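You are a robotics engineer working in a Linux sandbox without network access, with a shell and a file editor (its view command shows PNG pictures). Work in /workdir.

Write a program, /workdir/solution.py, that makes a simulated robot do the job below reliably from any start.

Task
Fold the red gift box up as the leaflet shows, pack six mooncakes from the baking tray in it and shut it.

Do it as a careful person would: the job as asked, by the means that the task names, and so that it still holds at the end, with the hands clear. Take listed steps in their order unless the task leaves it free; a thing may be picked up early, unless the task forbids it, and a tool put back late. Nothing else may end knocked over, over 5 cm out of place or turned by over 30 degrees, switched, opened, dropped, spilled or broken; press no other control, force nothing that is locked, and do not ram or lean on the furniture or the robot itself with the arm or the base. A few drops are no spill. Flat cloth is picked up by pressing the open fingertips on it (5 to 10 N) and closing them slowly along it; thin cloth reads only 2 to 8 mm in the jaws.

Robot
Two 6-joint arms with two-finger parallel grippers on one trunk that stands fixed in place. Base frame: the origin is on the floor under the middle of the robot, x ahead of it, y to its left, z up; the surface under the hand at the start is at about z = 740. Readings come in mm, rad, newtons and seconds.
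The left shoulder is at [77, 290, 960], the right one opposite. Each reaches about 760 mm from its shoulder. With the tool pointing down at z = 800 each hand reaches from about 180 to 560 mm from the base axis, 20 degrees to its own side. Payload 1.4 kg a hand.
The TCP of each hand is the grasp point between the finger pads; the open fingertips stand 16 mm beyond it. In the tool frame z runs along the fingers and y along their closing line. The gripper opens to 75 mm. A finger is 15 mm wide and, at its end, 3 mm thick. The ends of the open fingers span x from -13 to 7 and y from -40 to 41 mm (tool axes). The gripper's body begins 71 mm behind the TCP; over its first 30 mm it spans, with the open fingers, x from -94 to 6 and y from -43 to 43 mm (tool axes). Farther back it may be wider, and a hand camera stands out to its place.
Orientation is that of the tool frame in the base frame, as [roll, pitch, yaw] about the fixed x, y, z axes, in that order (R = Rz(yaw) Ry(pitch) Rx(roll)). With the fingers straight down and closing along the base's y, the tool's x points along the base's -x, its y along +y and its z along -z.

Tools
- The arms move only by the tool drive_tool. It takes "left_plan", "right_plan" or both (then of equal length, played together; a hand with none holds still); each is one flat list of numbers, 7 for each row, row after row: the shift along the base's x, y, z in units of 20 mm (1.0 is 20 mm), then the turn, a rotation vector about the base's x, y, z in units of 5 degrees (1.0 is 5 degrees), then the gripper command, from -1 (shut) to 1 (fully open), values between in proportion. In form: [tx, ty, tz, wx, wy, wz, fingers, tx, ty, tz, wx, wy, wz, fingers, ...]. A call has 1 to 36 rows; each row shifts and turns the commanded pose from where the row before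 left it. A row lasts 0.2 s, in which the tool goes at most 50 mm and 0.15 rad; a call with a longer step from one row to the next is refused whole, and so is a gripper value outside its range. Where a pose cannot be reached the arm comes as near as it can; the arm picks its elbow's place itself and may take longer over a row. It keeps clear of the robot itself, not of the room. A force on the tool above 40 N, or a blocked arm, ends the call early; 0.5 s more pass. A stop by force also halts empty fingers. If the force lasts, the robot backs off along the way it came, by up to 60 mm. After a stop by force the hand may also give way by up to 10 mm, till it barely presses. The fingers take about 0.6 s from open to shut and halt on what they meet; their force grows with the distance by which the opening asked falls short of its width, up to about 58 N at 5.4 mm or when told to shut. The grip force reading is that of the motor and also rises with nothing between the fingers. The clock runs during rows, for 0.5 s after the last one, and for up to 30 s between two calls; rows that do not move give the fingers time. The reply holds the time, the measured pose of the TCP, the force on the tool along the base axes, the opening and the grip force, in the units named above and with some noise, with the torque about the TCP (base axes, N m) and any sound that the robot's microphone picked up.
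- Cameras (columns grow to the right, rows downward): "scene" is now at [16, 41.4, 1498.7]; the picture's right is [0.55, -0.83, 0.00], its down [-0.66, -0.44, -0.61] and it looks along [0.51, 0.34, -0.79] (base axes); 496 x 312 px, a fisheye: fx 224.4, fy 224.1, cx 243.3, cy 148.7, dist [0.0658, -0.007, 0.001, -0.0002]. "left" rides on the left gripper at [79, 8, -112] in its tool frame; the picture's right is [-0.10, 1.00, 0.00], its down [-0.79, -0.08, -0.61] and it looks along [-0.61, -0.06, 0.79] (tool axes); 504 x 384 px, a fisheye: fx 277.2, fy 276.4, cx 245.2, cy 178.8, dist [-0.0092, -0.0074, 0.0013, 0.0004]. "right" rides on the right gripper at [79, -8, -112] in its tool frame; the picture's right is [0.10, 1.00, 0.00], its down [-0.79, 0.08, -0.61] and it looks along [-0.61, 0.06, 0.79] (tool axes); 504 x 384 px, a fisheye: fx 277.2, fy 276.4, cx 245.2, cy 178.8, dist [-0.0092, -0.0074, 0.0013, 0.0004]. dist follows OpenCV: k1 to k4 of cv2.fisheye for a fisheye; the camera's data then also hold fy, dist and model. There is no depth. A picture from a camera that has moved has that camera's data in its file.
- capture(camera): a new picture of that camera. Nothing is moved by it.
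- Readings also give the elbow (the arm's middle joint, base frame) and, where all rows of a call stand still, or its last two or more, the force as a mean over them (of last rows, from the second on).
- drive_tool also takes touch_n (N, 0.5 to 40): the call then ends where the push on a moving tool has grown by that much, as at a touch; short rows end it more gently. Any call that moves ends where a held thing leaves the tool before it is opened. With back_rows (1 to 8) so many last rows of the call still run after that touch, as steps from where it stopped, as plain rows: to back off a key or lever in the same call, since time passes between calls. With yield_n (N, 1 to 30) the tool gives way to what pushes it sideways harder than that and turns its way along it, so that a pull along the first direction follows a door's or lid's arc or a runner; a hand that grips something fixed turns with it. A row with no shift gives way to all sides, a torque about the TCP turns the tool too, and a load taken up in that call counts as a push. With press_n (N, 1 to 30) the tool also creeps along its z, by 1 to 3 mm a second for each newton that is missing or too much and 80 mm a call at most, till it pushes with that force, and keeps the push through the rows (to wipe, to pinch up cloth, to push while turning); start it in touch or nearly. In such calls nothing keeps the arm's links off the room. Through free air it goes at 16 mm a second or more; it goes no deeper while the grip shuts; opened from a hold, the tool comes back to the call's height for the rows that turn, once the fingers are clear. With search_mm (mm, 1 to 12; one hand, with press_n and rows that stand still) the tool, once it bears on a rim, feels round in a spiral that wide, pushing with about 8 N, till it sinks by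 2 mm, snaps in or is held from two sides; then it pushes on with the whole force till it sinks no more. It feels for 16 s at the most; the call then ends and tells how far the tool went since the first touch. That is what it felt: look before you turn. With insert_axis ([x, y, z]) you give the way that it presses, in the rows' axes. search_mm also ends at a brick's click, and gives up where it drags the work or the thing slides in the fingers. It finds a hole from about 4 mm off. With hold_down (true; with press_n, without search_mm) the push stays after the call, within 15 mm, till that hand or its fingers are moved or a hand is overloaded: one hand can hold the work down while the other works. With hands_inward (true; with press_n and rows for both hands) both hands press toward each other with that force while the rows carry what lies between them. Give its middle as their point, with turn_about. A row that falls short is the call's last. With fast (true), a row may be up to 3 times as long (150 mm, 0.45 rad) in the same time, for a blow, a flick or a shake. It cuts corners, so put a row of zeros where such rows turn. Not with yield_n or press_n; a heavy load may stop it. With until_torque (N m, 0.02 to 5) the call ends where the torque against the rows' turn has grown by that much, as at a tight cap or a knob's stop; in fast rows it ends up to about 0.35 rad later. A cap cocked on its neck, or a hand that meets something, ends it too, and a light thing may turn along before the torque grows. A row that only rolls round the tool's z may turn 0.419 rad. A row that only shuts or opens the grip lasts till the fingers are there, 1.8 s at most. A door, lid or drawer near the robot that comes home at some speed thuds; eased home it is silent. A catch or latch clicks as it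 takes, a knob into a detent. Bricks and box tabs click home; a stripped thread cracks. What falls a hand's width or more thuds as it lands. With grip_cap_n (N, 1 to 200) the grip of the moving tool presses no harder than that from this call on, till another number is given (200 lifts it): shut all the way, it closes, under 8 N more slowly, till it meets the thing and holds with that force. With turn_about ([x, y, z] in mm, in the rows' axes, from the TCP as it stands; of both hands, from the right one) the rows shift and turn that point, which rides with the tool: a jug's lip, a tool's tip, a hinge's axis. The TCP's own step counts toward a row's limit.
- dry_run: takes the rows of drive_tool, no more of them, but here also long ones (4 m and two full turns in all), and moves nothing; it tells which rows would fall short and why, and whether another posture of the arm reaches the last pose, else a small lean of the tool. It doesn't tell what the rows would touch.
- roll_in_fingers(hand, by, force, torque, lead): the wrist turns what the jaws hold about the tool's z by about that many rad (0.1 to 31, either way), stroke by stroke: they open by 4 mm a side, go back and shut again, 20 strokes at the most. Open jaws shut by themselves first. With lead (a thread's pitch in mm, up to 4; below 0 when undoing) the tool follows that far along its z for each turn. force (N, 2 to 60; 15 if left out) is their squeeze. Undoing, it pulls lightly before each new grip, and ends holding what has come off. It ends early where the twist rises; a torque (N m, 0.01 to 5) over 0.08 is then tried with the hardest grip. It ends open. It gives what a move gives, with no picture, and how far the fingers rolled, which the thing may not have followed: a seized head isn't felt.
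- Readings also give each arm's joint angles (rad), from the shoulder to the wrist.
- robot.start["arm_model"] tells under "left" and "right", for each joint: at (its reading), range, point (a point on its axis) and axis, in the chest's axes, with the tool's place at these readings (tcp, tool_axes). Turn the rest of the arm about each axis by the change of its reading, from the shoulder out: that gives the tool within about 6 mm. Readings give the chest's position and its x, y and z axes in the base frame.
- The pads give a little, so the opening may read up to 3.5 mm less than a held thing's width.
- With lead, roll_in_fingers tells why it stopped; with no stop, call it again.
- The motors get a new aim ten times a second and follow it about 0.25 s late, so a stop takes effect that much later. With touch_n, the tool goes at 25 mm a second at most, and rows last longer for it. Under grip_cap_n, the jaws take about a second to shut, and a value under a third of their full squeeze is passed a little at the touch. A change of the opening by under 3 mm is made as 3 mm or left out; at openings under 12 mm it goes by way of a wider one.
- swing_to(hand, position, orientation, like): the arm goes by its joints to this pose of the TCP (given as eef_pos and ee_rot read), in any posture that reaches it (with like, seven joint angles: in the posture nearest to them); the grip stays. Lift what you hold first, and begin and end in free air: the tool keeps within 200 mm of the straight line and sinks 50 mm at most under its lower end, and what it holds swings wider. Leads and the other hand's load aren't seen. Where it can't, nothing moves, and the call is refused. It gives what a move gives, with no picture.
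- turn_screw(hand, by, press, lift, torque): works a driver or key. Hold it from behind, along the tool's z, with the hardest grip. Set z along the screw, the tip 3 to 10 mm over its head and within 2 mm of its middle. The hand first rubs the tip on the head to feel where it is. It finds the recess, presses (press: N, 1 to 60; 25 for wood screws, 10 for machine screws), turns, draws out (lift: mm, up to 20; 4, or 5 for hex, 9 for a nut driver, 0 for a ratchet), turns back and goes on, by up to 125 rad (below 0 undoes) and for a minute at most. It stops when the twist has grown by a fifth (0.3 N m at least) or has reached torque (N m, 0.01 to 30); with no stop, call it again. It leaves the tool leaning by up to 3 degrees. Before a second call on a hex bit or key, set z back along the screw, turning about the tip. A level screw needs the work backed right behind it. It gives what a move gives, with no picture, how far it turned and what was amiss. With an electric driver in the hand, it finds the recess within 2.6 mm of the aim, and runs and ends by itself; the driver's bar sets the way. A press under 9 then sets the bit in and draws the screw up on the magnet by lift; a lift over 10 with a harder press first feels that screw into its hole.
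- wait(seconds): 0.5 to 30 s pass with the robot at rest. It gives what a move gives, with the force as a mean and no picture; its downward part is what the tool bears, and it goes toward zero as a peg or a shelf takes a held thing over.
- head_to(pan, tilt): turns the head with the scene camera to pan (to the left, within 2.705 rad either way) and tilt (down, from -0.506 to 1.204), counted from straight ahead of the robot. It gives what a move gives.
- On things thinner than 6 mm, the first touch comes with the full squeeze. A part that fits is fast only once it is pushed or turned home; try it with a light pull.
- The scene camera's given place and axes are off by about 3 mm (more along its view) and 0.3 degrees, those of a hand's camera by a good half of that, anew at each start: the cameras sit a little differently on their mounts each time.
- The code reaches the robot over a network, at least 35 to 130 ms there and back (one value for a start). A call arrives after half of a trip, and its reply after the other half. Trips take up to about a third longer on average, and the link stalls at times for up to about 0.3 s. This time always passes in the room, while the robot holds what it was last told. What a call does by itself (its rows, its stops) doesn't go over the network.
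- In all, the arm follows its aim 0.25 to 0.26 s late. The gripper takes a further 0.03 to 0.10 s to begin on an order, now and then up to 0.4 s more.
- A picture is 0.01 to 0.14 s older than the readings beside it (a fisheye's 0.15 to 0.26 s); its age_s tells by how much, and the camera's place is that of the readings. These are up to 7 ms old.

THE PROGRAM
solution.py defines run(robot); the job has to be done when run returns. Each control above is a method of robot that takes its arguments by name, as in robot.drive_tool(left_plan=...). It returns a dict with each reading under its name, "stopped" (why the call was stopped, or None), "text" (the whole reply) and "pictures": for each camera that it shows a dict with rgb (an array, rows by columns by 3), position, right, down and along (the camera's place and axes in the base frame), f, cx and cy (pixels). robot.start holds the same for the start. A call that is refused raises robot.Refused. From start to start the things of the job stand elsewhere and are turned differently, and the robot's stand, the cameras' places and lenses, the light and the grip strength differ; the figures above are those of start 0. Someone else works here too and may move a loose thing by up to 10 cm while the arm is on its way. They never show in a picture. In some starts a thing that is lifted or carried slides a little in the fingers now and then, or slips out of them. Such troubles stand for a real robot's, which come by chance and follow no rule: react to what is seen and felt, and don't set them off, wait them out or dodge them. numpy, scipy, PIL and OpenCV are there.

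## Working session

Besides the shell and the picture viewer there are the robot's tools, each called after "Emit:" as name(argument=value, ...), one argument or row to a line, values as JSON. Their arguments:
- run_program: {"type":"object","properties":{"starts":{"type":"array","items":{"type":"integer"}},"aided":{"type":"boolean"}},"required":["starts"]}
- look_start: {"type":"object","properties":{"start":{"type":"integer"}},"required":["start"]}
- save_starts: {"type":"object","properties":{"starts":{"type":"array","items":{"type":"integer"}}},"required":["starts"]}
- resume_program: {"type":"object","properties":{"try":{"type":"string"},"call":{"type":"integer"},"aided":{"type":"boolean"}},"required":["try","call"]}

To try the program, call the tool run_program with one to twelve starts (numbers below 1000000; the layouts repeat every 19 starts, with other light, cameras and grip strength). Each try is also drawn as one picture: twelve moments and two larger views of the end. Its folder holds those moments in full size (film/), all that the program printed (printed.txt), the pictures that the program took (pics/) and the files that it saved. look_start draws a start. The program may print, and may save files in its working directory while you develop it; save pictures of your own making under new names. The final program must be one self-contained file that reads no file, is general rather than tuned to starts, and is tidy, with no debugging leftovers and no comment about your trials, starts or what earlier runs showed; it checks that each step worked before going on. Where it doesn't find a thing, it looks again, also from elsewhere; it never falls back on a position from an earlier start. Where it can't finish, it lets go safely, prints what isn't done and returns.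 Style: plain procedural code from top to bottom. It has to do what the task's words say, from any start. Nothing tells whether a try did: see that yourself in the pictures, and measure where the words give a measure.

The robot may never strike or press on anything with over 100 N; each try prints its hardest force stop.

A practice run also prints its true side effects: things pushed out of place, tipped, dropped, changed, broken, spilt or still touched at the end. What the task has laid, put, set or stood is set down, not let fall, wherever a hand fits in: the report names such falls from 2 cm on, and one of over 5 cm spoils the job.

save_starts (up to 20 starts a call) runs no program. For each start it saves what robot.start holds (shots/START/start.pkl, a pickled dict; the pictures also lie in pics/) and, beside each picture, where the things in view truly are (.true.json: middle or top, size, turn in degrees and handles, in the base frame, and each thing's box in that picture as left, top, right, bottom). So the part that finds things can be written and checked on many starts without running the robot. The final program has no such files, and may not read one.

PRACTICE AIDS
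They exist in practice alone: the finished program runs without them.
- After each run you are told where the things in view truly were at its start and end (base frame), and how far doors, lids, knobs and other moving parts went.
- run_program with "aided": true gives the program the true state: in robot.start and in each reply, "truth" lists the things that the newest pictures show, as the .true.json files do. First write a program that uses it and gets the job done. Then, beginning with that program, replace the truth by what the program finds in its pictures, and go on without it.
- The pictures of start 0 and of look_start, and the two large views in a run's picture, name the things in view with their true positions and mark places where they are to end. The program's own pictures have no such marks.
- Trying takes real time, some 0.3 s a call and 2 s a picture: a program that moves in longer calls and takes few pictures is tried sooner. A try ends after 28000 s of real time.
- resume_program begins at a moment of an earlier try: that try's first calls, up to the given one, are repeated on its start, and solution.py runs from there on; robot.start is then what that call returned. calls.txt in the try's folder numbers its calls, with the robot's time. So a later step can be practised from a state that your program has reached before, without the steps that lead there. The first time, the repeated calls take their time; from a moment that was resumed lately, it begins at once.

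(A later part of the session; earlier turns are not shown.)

```bash
cd /workdir; sed -n '/^def tried_out\|^def rim_points/,/^def cake_fit\|^def find_cakes/p' src/p4_vision.py | head -130; grep -n "^def " src/p4_vision.py | tr '\n' ' ' | cut -c1-1200
```

```text
def rim_points(panels):
    return on_panels(panels[EDGE_PANEL], np.c_[EDGE_PLACE, np.zeros(len(EDGE_PLACE))])


def other_angles(view, fit):
    """For panels whose edges are not where they are believed, the two best changes of a single crease."""
    astray = [name for name in CREASES if 3 * np.count_nonzero(~sightings(fit, [name])) > max(len(sightings(fit, [name])), 8)]
    now, options = bends(), []
    for name in {*astray, *(PANELS[name].parent for name in astray)} & S.worked - {"floor", "top"}:
        shapes = {angle: shape_with({name: angle}) for angle in range(-45 if "ear" in name else 0, 121, 5) if not locked(name)}
        options += sorted((misfit(view, shape) + 2 * abs(angle - now[name]), name, angle) for angle, shape in shapes.items()
                          if rim_points(placed_panels(shape[BOX], shape[BENDS]))[:, 2].min() > TABLE - 8)[:1]
    return [{name: angle} for _, name, angle in sorted(options) if abs(angle - now[name]) > 2][:2]


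def to_be_seen(changes):
    """Note for changed creases how many of their edge samples must yet be seen."""
    hidden = DOUBLE_WALL if bends()["front"] > 78 else ()
    S.unseen.update({name: 8 for name in CREASES if name in changes and PANELS[name].parent not in changes and name not in hidden})


FRONT_SPRUNG = [{"front": 52, "top": top, "inner": inner} for top, inner in ((0, 0), (54, 5), (54, 28), (54, 60))]


def recognise(view):
    """Find the box in a picture and learn from it, though it may have been moved, have sprung open or be in another of
    the guessed states.  Returns the share of its edges that was found."""
    S.view, view.subject, prior = view, S.mean[:3], SimpleNamespace(mean=S.mean, cov=S.cov)
    guesses = S.guesses + FRONT_SPRUNG * int(S.clicks < 2 and ("inner" in S.worked or bends()["top"] > 20))
    best, changes = suppose(view, prior, {}), {}
    for _ in range(5):
        if not best.fit or best.agreement > 0.985:
            break
        S.mean, view.pose = best.mean, camera_pose(view, best.mean)
        options = [guess for guess in guesses if guess and not guess.keys() & changes.keys()]
        options += [search_box(view)] if view.name == "scene" and best.agreement < 0.8 and "x" not in changes else []
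        options += other_angles(view, best.fit) if best.agreement > 0.45 else []
        trials = [(suppose(view, prior, {**changes, **option}), option) for option in options]
        trial, option = min(trials, key=lambda pair: pair[0].misfit, default=(best, {}))
        if option: log('   alt', round(best.misfit), round(best.agreement, 2), '->', round(trial.misfit), round(trial.agreement, 2), {k: round(v) for k, v in option.items()})  #D
        if trial.misfit > best.misfit - 150:
            break
        best, changes = trial, {**changes, **option}
    S.mean, S.cov = prior.mean, prior.cov
    if best.agreement > 0.65:
        S.mean, S.cov = best.mean, best.cov
        to_be_seen(changes)
        for name in S.unseen:
            found = sightings(best.fit, with_children(name))
            S.unseen[name] -= (2 * found.sum() - len(found)) / (4 if view.name == "scene" else 1)
        S.unseen = {name: min(count, 8) for name, count in S.unseen.items() if count > 0}
    view.pose = camera_pose(view, S.mean)
    trace("seen", best.fit, view)  #D
    return best.agreement if best.fit else 0.8


def look(name):
    view = take_picture(name)
    if name != "scene" and S.now[name + "_finger_gap"] > 70:
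        fit_fingers(view)
    return recognise(view)


CAKES, CAKE_WIDTH, CAKE_HEIGHT = 6, 49.0, 25.0
AROUND = np.array([turn(Z, a)[0] for a in range(0, 360, 15)])


def cake_scores(view, orange, feet):
    """How well the orange pixels show the outline of a cake that stands on each of these points."""
    ring = feet[:, None] + 24 * AROUND
    far = ((ring - view.pose[:3, 3]) * AROUND).sum(-1) > 0
    inner, outer, top = (at_pixels(orange, project(view, feet[:, None] + radius * AROUND + height * Z), 1, np.nan)
                         for radius, height in ((19, CAKE_HEIGHT * far[..., None]), (28, CAKE_HEIGHT * far[..., None]), (12, CAKE_HEIGHT)))
    edge = inner * (1 - outer)
    seen = np.isfinite(edge).sum(1)
    return np.where(seen > 14, np.nansum(edge, 1) / (seen + 1) * np.nan_to_num(top, nan=0.8).mean(1) ** 2, 0)


def find_cakes(view):
4:def project(view, points): 13:def camera_pose(view, mean): 22:def fill_hull(mask, view, corners): 31:def robot_mask(view): 49:def take_picture(name): 64:def with_colours(view): 77:def edge_samples(): 95:def placed_panels(box, angles): 100:def box_silhouette(view, panels): 112:def at_pixels(image, pixels, order=0, outside=0): 116:def on_panels(places, local): 121:def in_sight(view, panels, points): 130:def bordered(panels, points): 137:def edge_points(view, panels, card=None): 162:def find_lines(view, pixels, normals, reach): 174:def find_edges(view, pixels, normals, reach): 191:def fit_box(view): 229:def accept(fit): 235:def finger_rims(gap): 247:def fit_fingers(view): 269:def search_box(view): 289:def misfit(view, shape): 301:def suppose(view, belief, changes): 313:def sightings(fit, panels): 318:def rim_points(panels): 322:def other_angles(view, fit): 333:def to_be_seen(changes): 342:def recognise(view): 374:def look(name): 385:def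 cake_scores(view, orange, feet): 396:def find_cakes(view): 414:def leaflet_place(across, up): 426:def find_leaflet(views): 447:def note_leaflet(foot): 452:def note_tray(cakes): 459:def note_cakes(cakes): 
```

```bash
cd /workdir; ls; wc -l src/*.py; ls runs | tail -30
```

```text
__pycache__
f.sh
final_096.py
last.sh
pics
runs
s.sh
shots
solution.py
src
src_080
src_082
src_089
src_094
src_095
src_096
src_before_pipeline
src_ctx_a
start0
sum.sh
tmp
v.sh
    78 src/dev.py
   246 src/p1_base.py
   144 src/p2_belief.py
   158 src/p3_move.py
   463 src/p4_vision.py
   293 src/p5_plan.py
   509 src/p6_strokes.py
   414 src/p7_steps.py
   254 src/p8_top.py
  2559 total
094_start26
094_start27
094_start28
094_start33
094_start34
094_start35
094_start36
094_start37
095_start38
095_start39
095_start40
095_start41
095_start43
095_start45
095_start46
095_start47
095_start53
095_start54
096_start42
096_start44
096_start48
096_start49
096_start50
096_start51
096_start52
096_start55
096_start56
096_start59
096_start62
096_start72
```

```bash
cd /workdir/src; cat p7_steps.py
```

```text
# ---------------------------------------------------------------- making a stroke

def go_to_rest(hand):
    if np.linalg.norm(difference(tool_pose(hand), RESTS[hand])) > 25:
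        travel(hand, RESTS[hand], 75)
        recall_aim(hand)


def retreat(hand):
    """Let go, draw the fingers back and take the hand to its rest."""
    tool = tool_pose(hand)
    if hand in S.holding or S.now[hand + "_grip_force"] > 2 and S.now[hand + "_finger_gap"] > 1.5:
        set_opening(hand, min(S.now[hand + "_finger_gap"] + 12, 75))
    if room_from_things(arm_now(hand)[0], {}, ())[0] < 30:
        go(hand, step_to(tool, speed=60), step_to(shifted(tool, 15 * Z - 55 * tool[:3, 2]), speed=70))
    go_to_rest(hand)


GAZE = (0.35, 1.1)


def gaze(pan, tilt):
    if S.gaze != (pan, tilt):
        act("head_to", pan=pan, tilt=tilt)
        S.gaze = pan, tilt


def find_box():
    """With the hands at rest, see where the box is and how it stands; if need be, with the head turned."""
    for pan, tilt in (GAZE, (0.7, 1.0), (0.0, 1.0), GAZE):
        gaze(pan, tilt)
        if look("scene") > 0.7:
            return gaze(*GAZE)
    raise Failed("the box is not to be seen")


def glance(hand):
    """Look with a hand's camera and, if that leaves doubt, with the head's.  Returns the hand's picture."""
    agreement, view = look(hand), S.view
    if agreement < 0.8:
        look("scene")
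    return view


def inspect(hand, target, away, unlike=None):
    """Look at a point with a hand's camera, from a pose that suits the arm and differs from an earlier one."""
    tools = np.tile(np.eye(4), (len(ROTATIONS), 1, 1))
    tools[:, :3, :3], tools[:, :3, 3] = ROTATIONS, target - ROTATIONS @ (-0.45 * away, 0, away)
    index, own, tight, _, q = fitting(hand, step_to(tools, 75), ())
    if not len(index):
        return None
    pick = index[np.argmin(own + 4 * tight + np.abs(q[:, 5]) / 10 + (0 if unlike is None else np.abs(TURNS[unlike, index] - 55) / 3))]
    travel(hand, tools[pick], 75)
    glance(hand)
    return pick


def loose_cakes(view):
    """The cakes in a picture that are not in their slots."""
    box = inverse(box_pose())
    return [foot for foot in find_cakes(view) if all(np.linalg.norm(carry(box, foot)[:2] - spot) > 25 for spot in S.packed)]


def note_loose_cakes(cakes):
    note_cakes({f"cake {i}": foot for i, foot in enumerate(cakes[:CAKES - len(S.packed)])})
    if len(S.cakes) == CAKES and not any(map(in_box, cakes)):
        note_tray(cakes[:CAKES])


def views_from_elsewhere():
    for pan, tilt in ((-0.1, 1.0), (0.5, 0.8)):
        gaze(pan, tilt)
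        yield take_picture("scene")
    for hand in HANDS:
        yield take_picture(hand)
    for hand in HANDS:
        inspect(hand, box_pose()[:3, 3], 150)
        go_to_rest(hand)
        yield S.view


def find_loose_cakes():
    """Find the cakes that are yet to be packed in the last picture; look from elsewhere while some are missing."""
    cakes, views = loose_cakes(S.view), views_from_elsewhere()
    while len(cakes) + len(S.packed) < CAKES and (view := next(views, None)):
        cakes += [foot for foot in loose_cakes(view) if all(np.linalg.norm(foot - known) > 35 for known in cakes)]
    gaze(*GAZE)
    if not cakes and len(S.packed) < CAKES:
        raise Failed("no mooncake is to be seen")
    note_loose_cakes(cakes)


def confirm():
    """Look closely at panels that have moved and were not seen since."""
    for hand in HANDS:
        if S.unseen:
            log('UNSEEN', S.unseen)  #D
            index = list(PANELS).index(min(S.unseen))
            inspect(hand, (placed_panels(S.mean[BOX], S.mean[BENDS])[index] @ PANEL_BLOCKS[index][0])[:3, 3], 110)
            go_to_rest(hand)
    S.unseen = {}


def check_unchanged(shape, leeway=12):
    """Break off if the box's pose and creases are no longer those that a stroke was planned for."""
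    change = S.mean[:len(SHAPE)] - shape
    if np.linalg.norm(change[[0, 1, 5]] * (1, 1, 2)) > 12:
        raise Interrupted("the box has moved")
    unsure = DOUBLE_WALL if bends()["front"] > 78 else ("top",)
    if any(abs(by) > leeway for name, by in zip(CREASES, change[BENDS]) if name in S.worked and name not in unsure):
        raise Interrupted("a panel has moved")


def approach(hand, stroke, looking=True, leeway=12):
    """Take a hand to the start of a stroke and look from there.  Returns the stroke's path as it is after the look."""
    shape = shape_with({})
    travel(hand, stroke()[0].tool, stroke()[0].gap)
    S.view = glance(hand) if looking else S.view
    check_unchanged(shape, leeway)
    if not allowed(hand, stroke()):
        raise Interrupted("the arm cannot follow")
    return stroke()


def must_follow(hand, path):
    if not follow(hand, path):
        raise Interrupted("a stroke was cut short")


def back_out(hand, path):
    """Take a hand back along the path by which it came."""
    go(hand, *[step_to(point.tool, point.gap, speed=80) for point in path[-2::-1]])


def shaken(changes, touched):
    """After a stroke, grow less sure of the box's place and of the creases, most of those that bore the stroke."""
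    bearing = [PANELS[name].parent for name in CREASES if name in changes]
    for name, angle in bends().items():
        doubt(name, 6 if name in bearing else 3 if name in touched or abs(angle) > 5 else 0)
    box_may_have_moved(4)
    to_be_seen(changes)


def work_on(creases):
    """Note the creases that a stroke bends, and those that bear it.  Only these are expected to be found changed."""
    S.worked = {name for crease in CREASES if crease in creases for name in (crease, PANELS[crease].parent)}


def carry_out(hand, stroke, hold, touched):
    """Make a stroke while the other hand holds the box, if it takes that; take the hands away and see what came of it."""
    before, held, changes = bends(), {}, {}
    work_on(stroke()[-1].angles)
    try:
        if hold:
            holding = approach(other(hand), hold)
            held = holding[-1].angles
            must_follow(other(hand), holding)
            expect(held, 2)
            box_may_have_moved(3)
        path = approach(hand, stroke, "back" not in held)
        changes = {name: value for name, value in path[-1].angles.items() if name not in held}
        S.guesses = [changes]
        must_follow(hand, path)
        expect(changes, 8)
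        S.guesses = [{name: before[name] for name in changes if name in CREASES}]
    finally:
        expect({name: before[name] for name in held}, 4)
        shaken(changes, touched)
    if hold:
        back_out(other(hand), holding)
    close_up = take_picture(hand)
    go_to_rest(hand)
    go_to_rest(other(hand))
    find_box()
    cakes = loose_cakes(S.view)
    if len(cakes) + len(S.packed) >= CAKES:
        note_loose_cakes(cakes)
    recognise(close_up)
    confirm()


NO_WAY = "no pose of the hands fits"


def no_way():
    raise Interrupted(NO_WAY)


def planned(cost, make=no_way):
    """A plan: what it costs, and the function that carries it out."""
    return SimpleNamespace(cost=cost, make=make if np.isfinite(cost) else no_way)


def plan(choices, touched, hold_choices=None):
    """The cost of the best way to make a stroke, and a function that makes it."""
    cost, hand, stroke, hold = choose(choices, ("table", *touched), hold_choices)
    return planned(cost, partial(carry_out, hand, stroke, hold, touched))


# ---------------------------------------------------------------- folding

def plan_side_lift(name):
    """Hold a side down and tilt the blank up about its crease: by the right rim, or by the left wall once that stands."""
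    s = SIDES[name]
    if name == "left":
        choices = [(abs(u) / 20 + (pitch / 14) ** 2, partial(lift_path, u, turn(X, 11) @ turn(Y, pitch) @ pointing(-Z, flip * Y)))
                   for u in (0, -45, 45) for pitch in range(-40, 41, 10) for flip in (1, -1)]
    else:
        choices = [(cost + 44 - top, partial(tilt_path, "right side", wall, spot, rot, top, True))
                   for top in (44, 38) for cost, wall, spot, rot in wall_grips(["left side"], range(-36, 37, 12))]
    tight = hits_robot(name + " side", 42)
    return plan([(cost + tight, stroke) for cost, stroke in choices], list(PANELS),
                holds(18, (0, 126 * s), (0, -2 * s), [(u, 126 * s) for u in (0, -35, 35)]))


def plan_side_sweep(name):
    """A side that lies low is first raised with little overlap.  Its ears end up bent a little outward."""
    s, crease = SIDES[name], name + " side"
    pushes = [((np.clip(1.05 * bends()[crease] - 2, 5, 14), 14), 65, 29, 4, 0)] * int(bends()[crease] < 25) + [((15, 15), 158, 88, 8, 14)]
    ears = {ear: -18 for ear in with_children(crease)[1:] if abs(bends()[ear]) < 20}
    choices = [(cost + abs(u) / 20, stroke) for u in (0, -45, 45)
               for cost, stroke in steered(partial(sweep_path, crease, (u, s * 151.2), -s * Y, pushes, False, ears), ("table", *with_children(crease)))]
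    return plan(choices, with_children(crease), holds(20, (0, -66 * s), (0, 2 * s)))


def plan_ear(name, end):
    s, crease = SIDES[name], f"{name} {end} ear"
    e, top, seconds = (-1, 144, 3) if end == "front" else (1, 152, 2)
    stroke = partial(sweep_path, crease, (e * 123, s * 143), -s * Y, [((34, 28), top, 0.57 * top, 10, seconds)], True, {})
    return plan(steered(stroke, ("table", "floor", crease, end)), ["floor", crease, end], holds(14, (0, -66 * s)) + [(cost + 6, hold) for cost, hold in clamps(8)])


def plan_tilt(crease, tops):
    walls = [wall for wall in standing_walls() if wall != "front" and not S.packed]
    costs = {top: (tops[0] - top) / 2 + hits_robot(crease, top) for top in tops}
    return plan([(cost / 2 + costs[top], partial(tilt_path, crease, wall, spot, rot, top))
                 for top in tops for cost, wall, spot, rot in wall_grips(walls, range(-56, 57, 7))], [*walls, "floor"])


def astride_front(path, places):
    """Ways to take a path with the fingers on both sides of the front wall, best at the first of these places."""
    return [(abs(v - places[0]) / 30 + (pitch / 14) ** 2 + ((lean - 2) / 3) ** 2, partial(path, v, turn(Y, -lean) @ turn(X, pitch) @ pointing(-Z, flip * X)))
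            for v in places for pitch in range(-36, 37, 12) for lean in (4, 0, -4) for flip in (1, -1)]


FRONT_TOUCHED = [*with_children("front"), "left front ear", "right front ear", "floor"]


def plan_front_roll():
    return plan(astride_front(lock_path, (0, -28, 28)), FRONT_TOUCHED, clamps(12))


def plan_front_press():
    """Press on the locked wall over one tab, and the next time over the other."""
    return plan(astride_front(press_path, np.array([55, 40, 20]) * (-1) ** S.setbacks), FRONT_TOUCHED)


def plan_wing_start(name):
    s, wing = SIDES[name], name + " wing"
    return plan([((105 - top) / 4 + ((pitch - 10) / 25) ** 2 + abs(u - 225) / 15,
                  partial(twist_path, wing, wing, (u, s * 111), turn(Z, s * pitch) @ pointing(-s * Y, flip * Z), np.linspace(45, top, 4), 1, 75))
                 for top in (105, 90, 75) for u in (210, 228) for pitch in range(-10, 51, 10) for flip in (1, -1)], with_children("back"))


def plan_wing_sweep(name):
    s, wing = SIDES[name], name + " wing"
    flat = {name: 0 for name in ("back", "lid") if name == "back" or bends()[name] > 6}
    stroke = partial(sweep_path, wing, (200, s * 138.6), -s * Y, [((14, 14), 165, 98, 8, 5)], False, flat)
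    spots = [(u, v * s) for u in (145, 185, 225) for v in (-60, -10, 40, 75)]
    return plan(steered(stroke, ("table", wing, "lid")), [wing, "lid"], holds(18, (200, -10 * s), (0, 2 * s), spots, **flat))


def plan_back():
    course = np.linspace(bends()["back"], 90, 7)
    choices = [(6 * slip + (pitch / 20) ** 2 + (225 - u) / 15,
                partial(twist_path, "back", name + " wing", (u, s * 114), turn(Z, s * pitch) @ pointing(-s * Y, flip * Z), course, 3, 44, slip))
               for name, s in SIDES.items() for u in (205, 225) for pitch in range(-30, 31, 10) for flip in (1, -1) for slip in (0.25, 0.45, 0.65)]
    return plan(choices, with_children("back"), holds(15, (0, 0)) + clamps(8))


def plan_flap():
    grips = [(pitch, v) for pitch in range(-100, 101, 10) for v in ((-68, -30, 30, 68) if abs(pitch) < 40 else (68 * np.sign(pitch),))]
    return plan([((100 - top) / 3 + start / 15,
                  partial(twist_path, "flap", "flap", (288, v), turn(Z, pitch) @ pointing(-X, flip * Z), np.linspace(start, top, 5), 0, 60 + start / 3))
                 for top in (100, 90, 80) for start in (0, 25, 45) for pitch, v in grips for flip in (1, -1)], ["back", "lid", "flap"])


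# ---------------------------------------------------------------- moving the box to where the arms can work

def way_cramped(target):
    return max(cramped(on_the_way(target, share)) for share in (0.35, 0.7, 1))


def remoteness(place, target):
    return np.linalg.norm(np.subtract(place, target) * (1, 1, 3))


def plan_shift(target):
    """Pinch a standing wall and slide the box to the target, or a good part of the way."""
    grips = [(wall, (u, s * 122), -s * Y) for name, s in SIDES.items() for wall in {name + " side"} & set(standing_walls()) for u in (0, -40, 40)]
    grips += [("front", (u, v), X) for v in (0, -60, 60) for u in (-98, -110) if "front" in standing_walls()]
    return plan([((pitch / 18) ** 2 + 60 * (1 - share) + (spot[0] == -110) * 3,
                  partial(shift_path, wall, spot, turn(Z, pitch) @ pointing(inward, flip * Z), tuple(on_the_way(target, share).values())))
                 for wall, spot, inward in grips for pitch in range(-45, 46, 15) for flip in (1, -1) for share in (1, 0.5)],
                [*with_children("front"), "left side", "right side"])


def plan_slide(target):
    """Drag or shove the flat blank nearer to the target."""
    here, choices = box_place(), []
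    far = remoteness(here, target)
    for share in (1, 0.5):
        way = np.r_[target[:2] - here[:2], 0] * share * min(1, 120 / far)
        cost = 50 * remoteness(here + way, target) / far + way_cramped(here + way)
        choices += [(cost + (lean / 16) ** 2, partial(drag_path, turn(Z, spin) @ turn(Y, -lean) @ DOWN, way))
                    for spin in range(0, 360, 20) for lean in range(-24, 37, 12)]
        angle = np.clip(target[2] - here[2], -25, 25) * share
        for u, v in ((-155, 97.7), (-95, 149.2), (215, 138.6), (290, 86.5)) if abs(angle) > 3 else ():
            s = np.sign(angle * (BLANK_MIDDLE[0] - u))
            rim, inward = np.array([u, s * v, 0]), -s * Y
            cost = 50 * remoteness(shoved_place(rim, inward, angle), target) / far + way_cramped(shoved_place(rim, inward, angle))
            choices += [(cost + (pitch / 16) ** 2 + (lean / 16) ** 2,
                         partial(shove_path, rim, inward, turn(X, s * lean) @ turn(inward, pitch) @ pointing(-Z, flip * inward), angle))
                        for pitch in range(-40, 41, 10) for lean in (0, 12, -12, 24, -24) for flip in (1, -1)]
    return plan(choices, list(PANELS))


def cost_if(changes, planner):
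    """What a step would cost with these changes to the box."""
    mean, cakes = S.mean, S.cakes
    riding = {name: carry(inverse(box_pose()), foot) for name, foot in cakes.items() if in_box(foot)}
    S.mean = np.r_[shape_with(changes), mean[len(SHAPE):]]
    note_cakes({**cakes, **{name: carry(box_pose(), foot) for name, foot in riding.items()}})
    cost, S.mean = planner().cost, mean
    note_cakes(cakes)
    return cost


def plan_ahead(*steps):
    """The cost of the worst of several steps, each given as the changes made till then and its planner."""
    worst = 0
    for changes, planner in steps:
        worst = max(worst, cost_if(changes, planner)) if np.isfinite(worst) else worst
    return SimpleNamespace(cost=worst, make=lambda: None)


def better_place(planner, places, cost_here):
    """Near one of the places that suit a step, where the box has room and the step costs least; None to stay."""
    near = np.mgrid[-60:61:20, -60:61:20, -20:21:10].reshape(3, -1).T
    spots = np.vstack([place + near for place in places])
    odds = np.concatenate([3 * rank + np.linalg.norm(near * (1, 1, 3), axis=1) / 8 for rank in range(len(places))])
    odds += [remoteness(spot, box_place()) / 40 + cramped(at_place(spot)) + way_cramped(spot) for spot in spots]
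    best, found = (cost_here - SHIFT_COST, None), 0
    for _ in range(16):
        pick = odds.argmin()
        if odds[pick] >= best[0] or found == 3:
            break
        cost = cost_if(at_place(spots[pick]), planner)
        found += np.isfinite(cost)
        log('   place', spots[pick], round(odds[pick]), np.round(cost))  #D
        best = min(best, (cost + odds[pick], spots[pick]), key=lambda b: b[0])
        odds += 12 * np.exp(-(np.linalg.norm((spots - spots[pick]) * (1, 1, 3), axis=1) / 35) ** 2)
        odds[pick] = np.inf
    return best[1]


SHIFT_COST = 25


def make_room_for(planner, places):
    """Plan a step, after moving the box if the arms work much better elsewhere."""
    step, target, searches = planner(), None, 0
    for _ in range(8):
        if target is None or remoteness(target, box_place()) < 15:
            target, searches = better_place(planner, places, step.cost) if searches < 2 else None, searches + 1
        if target is None:
            break
        shift = plan_shift(target) if standing_walls() else plan_slide(target)
        log('MOVE', box_place(), target, step.cost, shift.cost)  #D
        if not np.isfinite(shift.cost):
            break
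        shift.make()
        S.guesses = []
        step = planner()
        if step.cost < SHIFT_COST + 15:
            break
    return step


def clear_hands():
    """Take both hands away, the upper one first."""
    for hand in 2 * sorted(HANDS, key=lambda hand: -tool_pose(hand)[2, 3]):
        with suppress(Interrupted):
            retreat(hand)


def attempt(what, planner, places):
    """Make one try at a step, and tell how much it counts.  If it is broken off, take the hands away and look afresh."""
    log('=====', what)  #D
    S.guesses = []
    try:
        make_room_for(planner, places).make()
        return 1
    except Interrupted as trouble:
        print(f"Broken off while {what}: {trouble}.")
        log('TROUBLE', trouble)  #D
        clear_hands()
        box_may_have_moved(6)
        find_box()
        with suppress(Interrupted):
            find_loose_cakes()
            confirm()
        return 1.5 if str(trouble) == NO_WAY else 0.6
```

```bash
cd /workdir/src; cat p8_top.py
```

```text
# ---------------------------------------------------------------- packing

def plan_cake(name, slot):
    choices, touched = [], ("table", name, "tray", "floor")
    for lean in range(-32, 49, 8):
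        rots = np.array([turn(Z, yaw) @ turn(Y, -lean) @ DOWN for yaw in range(0, 360, 10)])
        for hand in HANDS:
            ends = [fitting(hand, over_cake(rots, foot, gap), touched) for foot, gap in ((S.cakes[name], 66), (carry(box_pose(), (*slot, CARD)), 55))]
            firsts, seconds = (index[np.argsort(tight + np.abs(q[:, 4] - 45) / 20)[:3]] for index, _, tight, _, q in ends)
            choices += [((lean / 16) ** 2, partial(cake_path, name, slot, rots[a], rots[b])) for a in firsts for b in seconds]
    cost, hand, stroke, _ = choose(choices, touched)
    return planned(cost, partial(pack_cake, hand, stroke, name, slot))


def plan_packing(cakes=None, budget=None):
    """The first step of a way to fill the slots in their order, with the farthest cakes first.  A cake that no hand
    can carry to a slot in one go is set down in the box's middle on its way."""
    known, packed, budget = S.cakes, S.packed, budget or [40]
    cakes, box = known if cakes is None else cakes, box_pose()
    spots = {name: carry(inverse(box), foot)[:2] for name, foot in cakes.items()}
    astray = [name for name in cakes if in_box(cakes[name])]

    def free(slot, name):
        return all(np.linalg.norm(np.subtract(slot, spot)) > 50 for spot in packed + [spots[each] for each in spots if each != name])
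    moves = [(name, slot) for slot in SLOTS for name in astray or sorted(cakes, key=lambda name: -np.linalg.norm(spots[name])) if free(slot, name)]
    moves = [move for move in moves if astray or move[1] == moves[0][1]]
    moves += [(name, WAYSIDE) for name, _ in moves if not astray and free(WAYSIDE, name)]
    best = planned(np.inf if cakes else 0)
    for name, slot in moves:
        if best.cost < 100 or budget[0] <= 0:
            break
        budget[0] -= 1
        note_cakes(cakes)
        step = plan_cake(name, slot)
        if np.isfinite(step.cost):
            left = {each: carry(box, (*slot, CARD)) if each == name else foot for each, foot in cakes.items() if each != name or slot == WAYSIDE}
            S.packed = packed + [slot] * (slot != WAYSIDE)
            step.cost = max(step.cost + 5 * (slot == WAYSIDE), min(plan_packing(left, budget).cost, 100 * len(left)))
            S.packed, best = packed, min(best, step, key=lambda each: each.cost)
    note_cakes(known)
    return best


def put_back(hand, path):
    """Carry a cake back along its way and set it down where it was taken."""
    reached = min(range(2, len(path) - 2), key=lambda i: np.linalg.norm(difference(path[i].tool, tool_pose(hand))))
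    go(hand, *[step_to(shifted(point.tool, 20 * Z), speed=70) for point in path[reached:2:-1]], step_to(path[2].tool, speed=50))
    open_gently(hand, 62)


def check_packed(view):
    """A cake that is seen off its slot still counts as packed if it leaves room for the others and for the lid's flaps."""
    open_slots = [slot for slot in SLOTS if all(np.linalg.norm(np.subtract(slot, spot)) > 30 for spot in S.packed)]
    for foot in find_cakes(view):
        spot = carry(inverse(box_pose()), foot)[:2]
        if in_box(foot): log('   in box', spot)  #D
        others = [slot for slot in S.packed if not 9 < np.linalg.norm(spot - slot) < 30]
        harmless = spot[0] > -36 and abs(spot[1]) < 67 and all(np.linalg.norm(spot - slot) > 51 for slot in open_slots)
        S.packed = others + [tuple(spot)] * bool(harmless and len(others) < len(S.packed))


def pack_cake(hand, stroke, name, slot):
    """Look for the cake from above it, take it, look at the box from above that, and set the cake down."""
    work_on(())
    approach(hand, stroke)
    seen = min(loose_cakes(S.view), key=lambda foot: np.linalg.norm(foot - S.cakes[name]), default=np.inf)
    if np.linalg.norm(seen - S.cakes[name]) > 12:
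        raise Interrupted("the cake has moved")
    S.cakes[name], shape = seen, shape_with({})
    path = stroke()
    try:
        must_follow(hand, path[:-5])
        box_may_have_moved(2)
        glance(hand)
        check_unchanged(shape)
        must_follow(hand, stroke()[-5:])
    except Interrupted:
        if holds_cake(hand):
            put_back(hand, path)
        raise
    S.packed += [slot] * (slot != WAYSIDE)
    box_may_have_moved(2)
    check_packed(glance(hand))
    go_to_rest(hand)
    find_box()
    find_loose_cakes()


# ---------------------------------------------------------------- shutting

LID = ("back", "lid", "flap")
LID_TOUCHED = ("table", "flap", "lid", "top", "inner", "front")


def plan_shutting():
    """One hand swings the lid up, and then props the back wall, while the other tucks the flap in."""
    start = [bends()[name] for name in LID]
    tucks = [(((lean - 28) / 6) ** 2 + (pitch / 20) ** 2, partial(tuck_path, 0, turn(Y, -lean) @ turn(X, pitch) @ pointing(-Z, flip * X), start))
             for lean in (16, 22, 28) for pitch in range(-40, 41, 10) for flip in (1, -1)]
    ends = {partial(lambda tuck: tuck()[5:], tuck): (cost, tuck) for cost, tuck in tucks if any(review(h, tuck(), LID_TOUCHED) for h in HANDS)}
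    cost, hand, end, prop = choose([(cost, end) for end, (cost, _) in ends.items()], LID_TOUCHED, props(0, start[2]), ("table", *PANELS))
    waiting = hand and review(hand, ends[end][1]()[:3], LID_TOUCHED)
    if not waiting:
        return planned(np.inf)
    best = (np.inf, None)
    for more, swing in steered(partial(swing_path, 60 * S.arm[other(hand)].side, start), LID_TOUCHED):
        work, last = (review(other(hand), part, LID_TOUCHED) for part in (swing(), swing()[-4:]))
        if work:
            best = min(best, (more + work.penalty + crowding(last.spheres, [s[-1:] for s in waiting.spheres]), swing), key=lambda b: b[0])
    return planned((cost + best[0]) / 2, partial(shut_lid, hand, best[1], ends[end][1], prop))


def shut_lid(hand, swing, tuck, prop):
    helper = other(hand)
    work_on(("lid", "flap"))
    path = approach(helper, swing)[:-2]
    states = [[bends()[name] for name in LID], (50, 20, 60), (50, 35, 75), (70, 45, 75)]
    S.guesses = [dict(zip(LID, state)) for state in states]
    must_follow(helper, path)
    expect(path[-1].angles, 5)
    box_may_have_moved(3)
    path = approach(hand, tuck, leeway=25)[:3]
    must_follow(hand, path)
    go(helper, step_to(shifted(S.goal[helper].tool, 50 * Z)))
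    expect(path[-1].angles, 5)
    go_to_rest(helper)
    must_follow(hand, tuck()[3:6])
    expect(tuck()[5].angles, 5)
    box_may_have_moved(3)
    propping = approach(helper, prop, leeway=25)
    must_follow(helper, propping)
    must_follow(hand, tuck()[6:])
    expect(tuck()[-1].angles, 5)
    back_out(helper, propping)
    go_to_rest(hand)
    go_to_rest(helper)
    shaken({"lid": 90}, LID_TOUCHED)
    find_box()
    confirm()


def plan_pat():
    return plan([(abs(v) / 20 + (lean / 14) ** 2, partial(pat_path, v, turn(turn(Z, way)[0], lean) @ turn(Z, spin) @ DOWN))
                 for v in (0, -30, 30) for lean in (0, 14, 28) for way in range(0, 360, 60) for spin in range(0, 360, 45)], LID_TOUCHED)


# ---------------------------------------------------------------- the job

# Places of the box (x, y, yaw) at which the arms are at ease with each part of the job.
FOR_SIDES = [(390, 150, 10), (390, 190, 35)]
FOR_EARS = {"back": [(370, 130, 5), (380, 180, 35)], "front": [(400, 130, 5), (405, 180, 35)]}
FOR_FRONT = [(405, 170, 35), (450, 130, 10)]
FOR_WINGS = {"left": [(345, 120, 0), (360, 190, 20)], "right": [(345, 120, 0), (300, 200, 0), (290, 270, 0)]}
FOR_BACK = [(375, 160, 30), (360, 120, 0)]
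FOR_LID = [(385, 150, 38)]
MOST_TRIES = 6


def survey():
    """Find the blank, the leaflet and the cakes, and learn how the hands' readings are off."""
    move({hand: [step_to(RESTS[hand], 75, speed=200)] for hand in HANDS})
    gaze(*GAZE)
    expect(search_box(take_picture("scene")), 12)
    find_box()
    views = [S.view]
    find_loose_cakes()
    look("left")
    foot = find_leaflet(views + [S.view])
    if foot is None:
        gaze(0.9, 0.9)
        foot = find_leaflet(views + [S.view, take_picture("scene")])
        gaze(*GAZE)
    if foot is not None:
        note_leaflet(foot)
    note_table()
    for hand in HANDS:
        first = inspect(hand, box_pose()[:3, 3], 110)
        inspect(hand, box_pose()[:3, 3], 75, first)
        go_to_rest(hand)
    find_box()


def job_step(what, planner, places, measure=lambda: 0, wanted=1, least=0, patience=2):
    """A step is done when its measure has the wanted value.  Once it had that, or after so many tries, the least will do."""
    return SimpleNamespace(what=what, planner=planner, places=places, measure=measure, wanted=wanted, least=least, patience=patience)


def angle_of(*creases):
    return lambda: sum(bends()[name] for name in creases)


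def lid_off_table():
    """The back wall's angle, which matters while a finger has yet to get under a wing."""
    return bends()["back"] if min(bends()[name + " wing"] for name in SIDES) < 20 else np.inf


def job_steps():
    """The steps of the job in their order."""
    left_side = partial(plan_ahead, ({}, partial(plan_side_lift, "left")), ({"left side": 12}, partial(plan_side_sweep, "left")))
    steps = [job_step("making room for the left side", left_side, FOR_SIDES, patience=1)]
    for name in SIDES:
        steps += [job_step(f"starting the {name} side", partial(plan_side_lift, name), FOR_SIDES, angle_of(name + " side"), 7, 5),
                  job_step(f"folding the {name} side up", partial(plan_side_sweep, name), FOR_SIDES, angle_of(name + " side"), 82, 62)]
    steps += [job_step(f"folding the {name} {end} ear in", partial(plan_ear, name, end), FOR_EARS[end], angle_of(f"{name} {end} ear"), 68, 55, 3)
              for end in ("back", "front") for name in SIDES]
    steps += [job_step("starting the front wall", partial(plan_tilt, "front", (68, 60)), FOR_FRONT, angle_of("front"), 16, 12),
              job_step("rolling the front wall over the ears", plan_front_roll, FOR_FRONT, angle_of("front"), 78, 78),
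              job_step("pressing the tabs home", plan_front_press, FOR_FRONT, lambda: S.clicks, 2, 0, 5),
              job_step("starting the back wall", partial(plan_tilt, "back", (66, 58, 50, 42)), FOR_BACK, lid_off_table, 5, 3, 3)]
    for name in SIDES:
        steps += [job_step(f"starting the {name} wing", partial(plan_wing_start, name), FOR_WINGS[name], angle_of(name + " wing"), 25, 20),
                  job_step(f"folding the {name} wing", partial(plan_wing_sweep, name), FOR_WINGS[name], angle_of(name + " wing"), 90, 75, 3)]
    steps += [job_step("raising the back wall", plan_back, FOR_BACK, angle_of("back"), 26, 20, 3),
              job_step("folding the flap", plan_flap, FOR_LID, angle_of("flap"), 35, 26, 3),
              job_step("making room for the cakes", partial(plan_ahead, ({}, plan_shutting), ({}, plan_packing)), FOR_LID, patience=1)]
    steps += [job_step(f"packing mooncake {count}", plan_packing, FOR_LID, lambda: len(S.packed), count, count) for count in range(1, CAKES + 1)]
    return steps + [job_step("shutting the lid", plan_shutting, FOR_LID, lambda: min(bends()["back"], bends()["lid"]), 70, 70),
                    job_step("pressing the lid down", plan_pat, FOR_LID, angle_of("back", "lid"), np.inf, 168, 1)]


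def first_undone(steps):
    """The first step that is not done as the box now is."""
    for step in steps:
        content = step.what in S.finished or S.tries[step.what] >= step.patience
        if step.measure() < (step.least if content else step.wanted):
            return step
        if step.what not in S.finished: S.finished.add(step.what); checkpoint(step.what)  #D
        S.finished.add(step.what)
    return None


def work_through(steps):
    """Do the steps, going back to an earlier one whenever its work has come undone."""
    while step := first_undone(steps):
        S.setbacks = int(np.ceil(S.tries[step.what]))
        if S.tries[step.what] >= MOST_TRIES:
            raise Failed(f"{step.what} did not work")
        if step.what == STOP_AT: return  #D
        S.clicks *= int(bends()["front"] > 70)
        S.refusals *= S.setbacks > 0
        S.tries[step.what] += attempt(step.what, step.planner, step.places)


def run(robot):
    begin(robot)
    steps = job_steps()
    try:
        survey()
        work_through(steps)
        print("The box is folded, packed with six mooncakes and shut.")
    except (Failed, Interrupted) as trouble:
        clear_hands()
        print(f"Stopped: {trouble}.  Not done:", ", ".join(step.what for step in steps[steps.index(first_undone(steps) or steps[-1]):]))
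```

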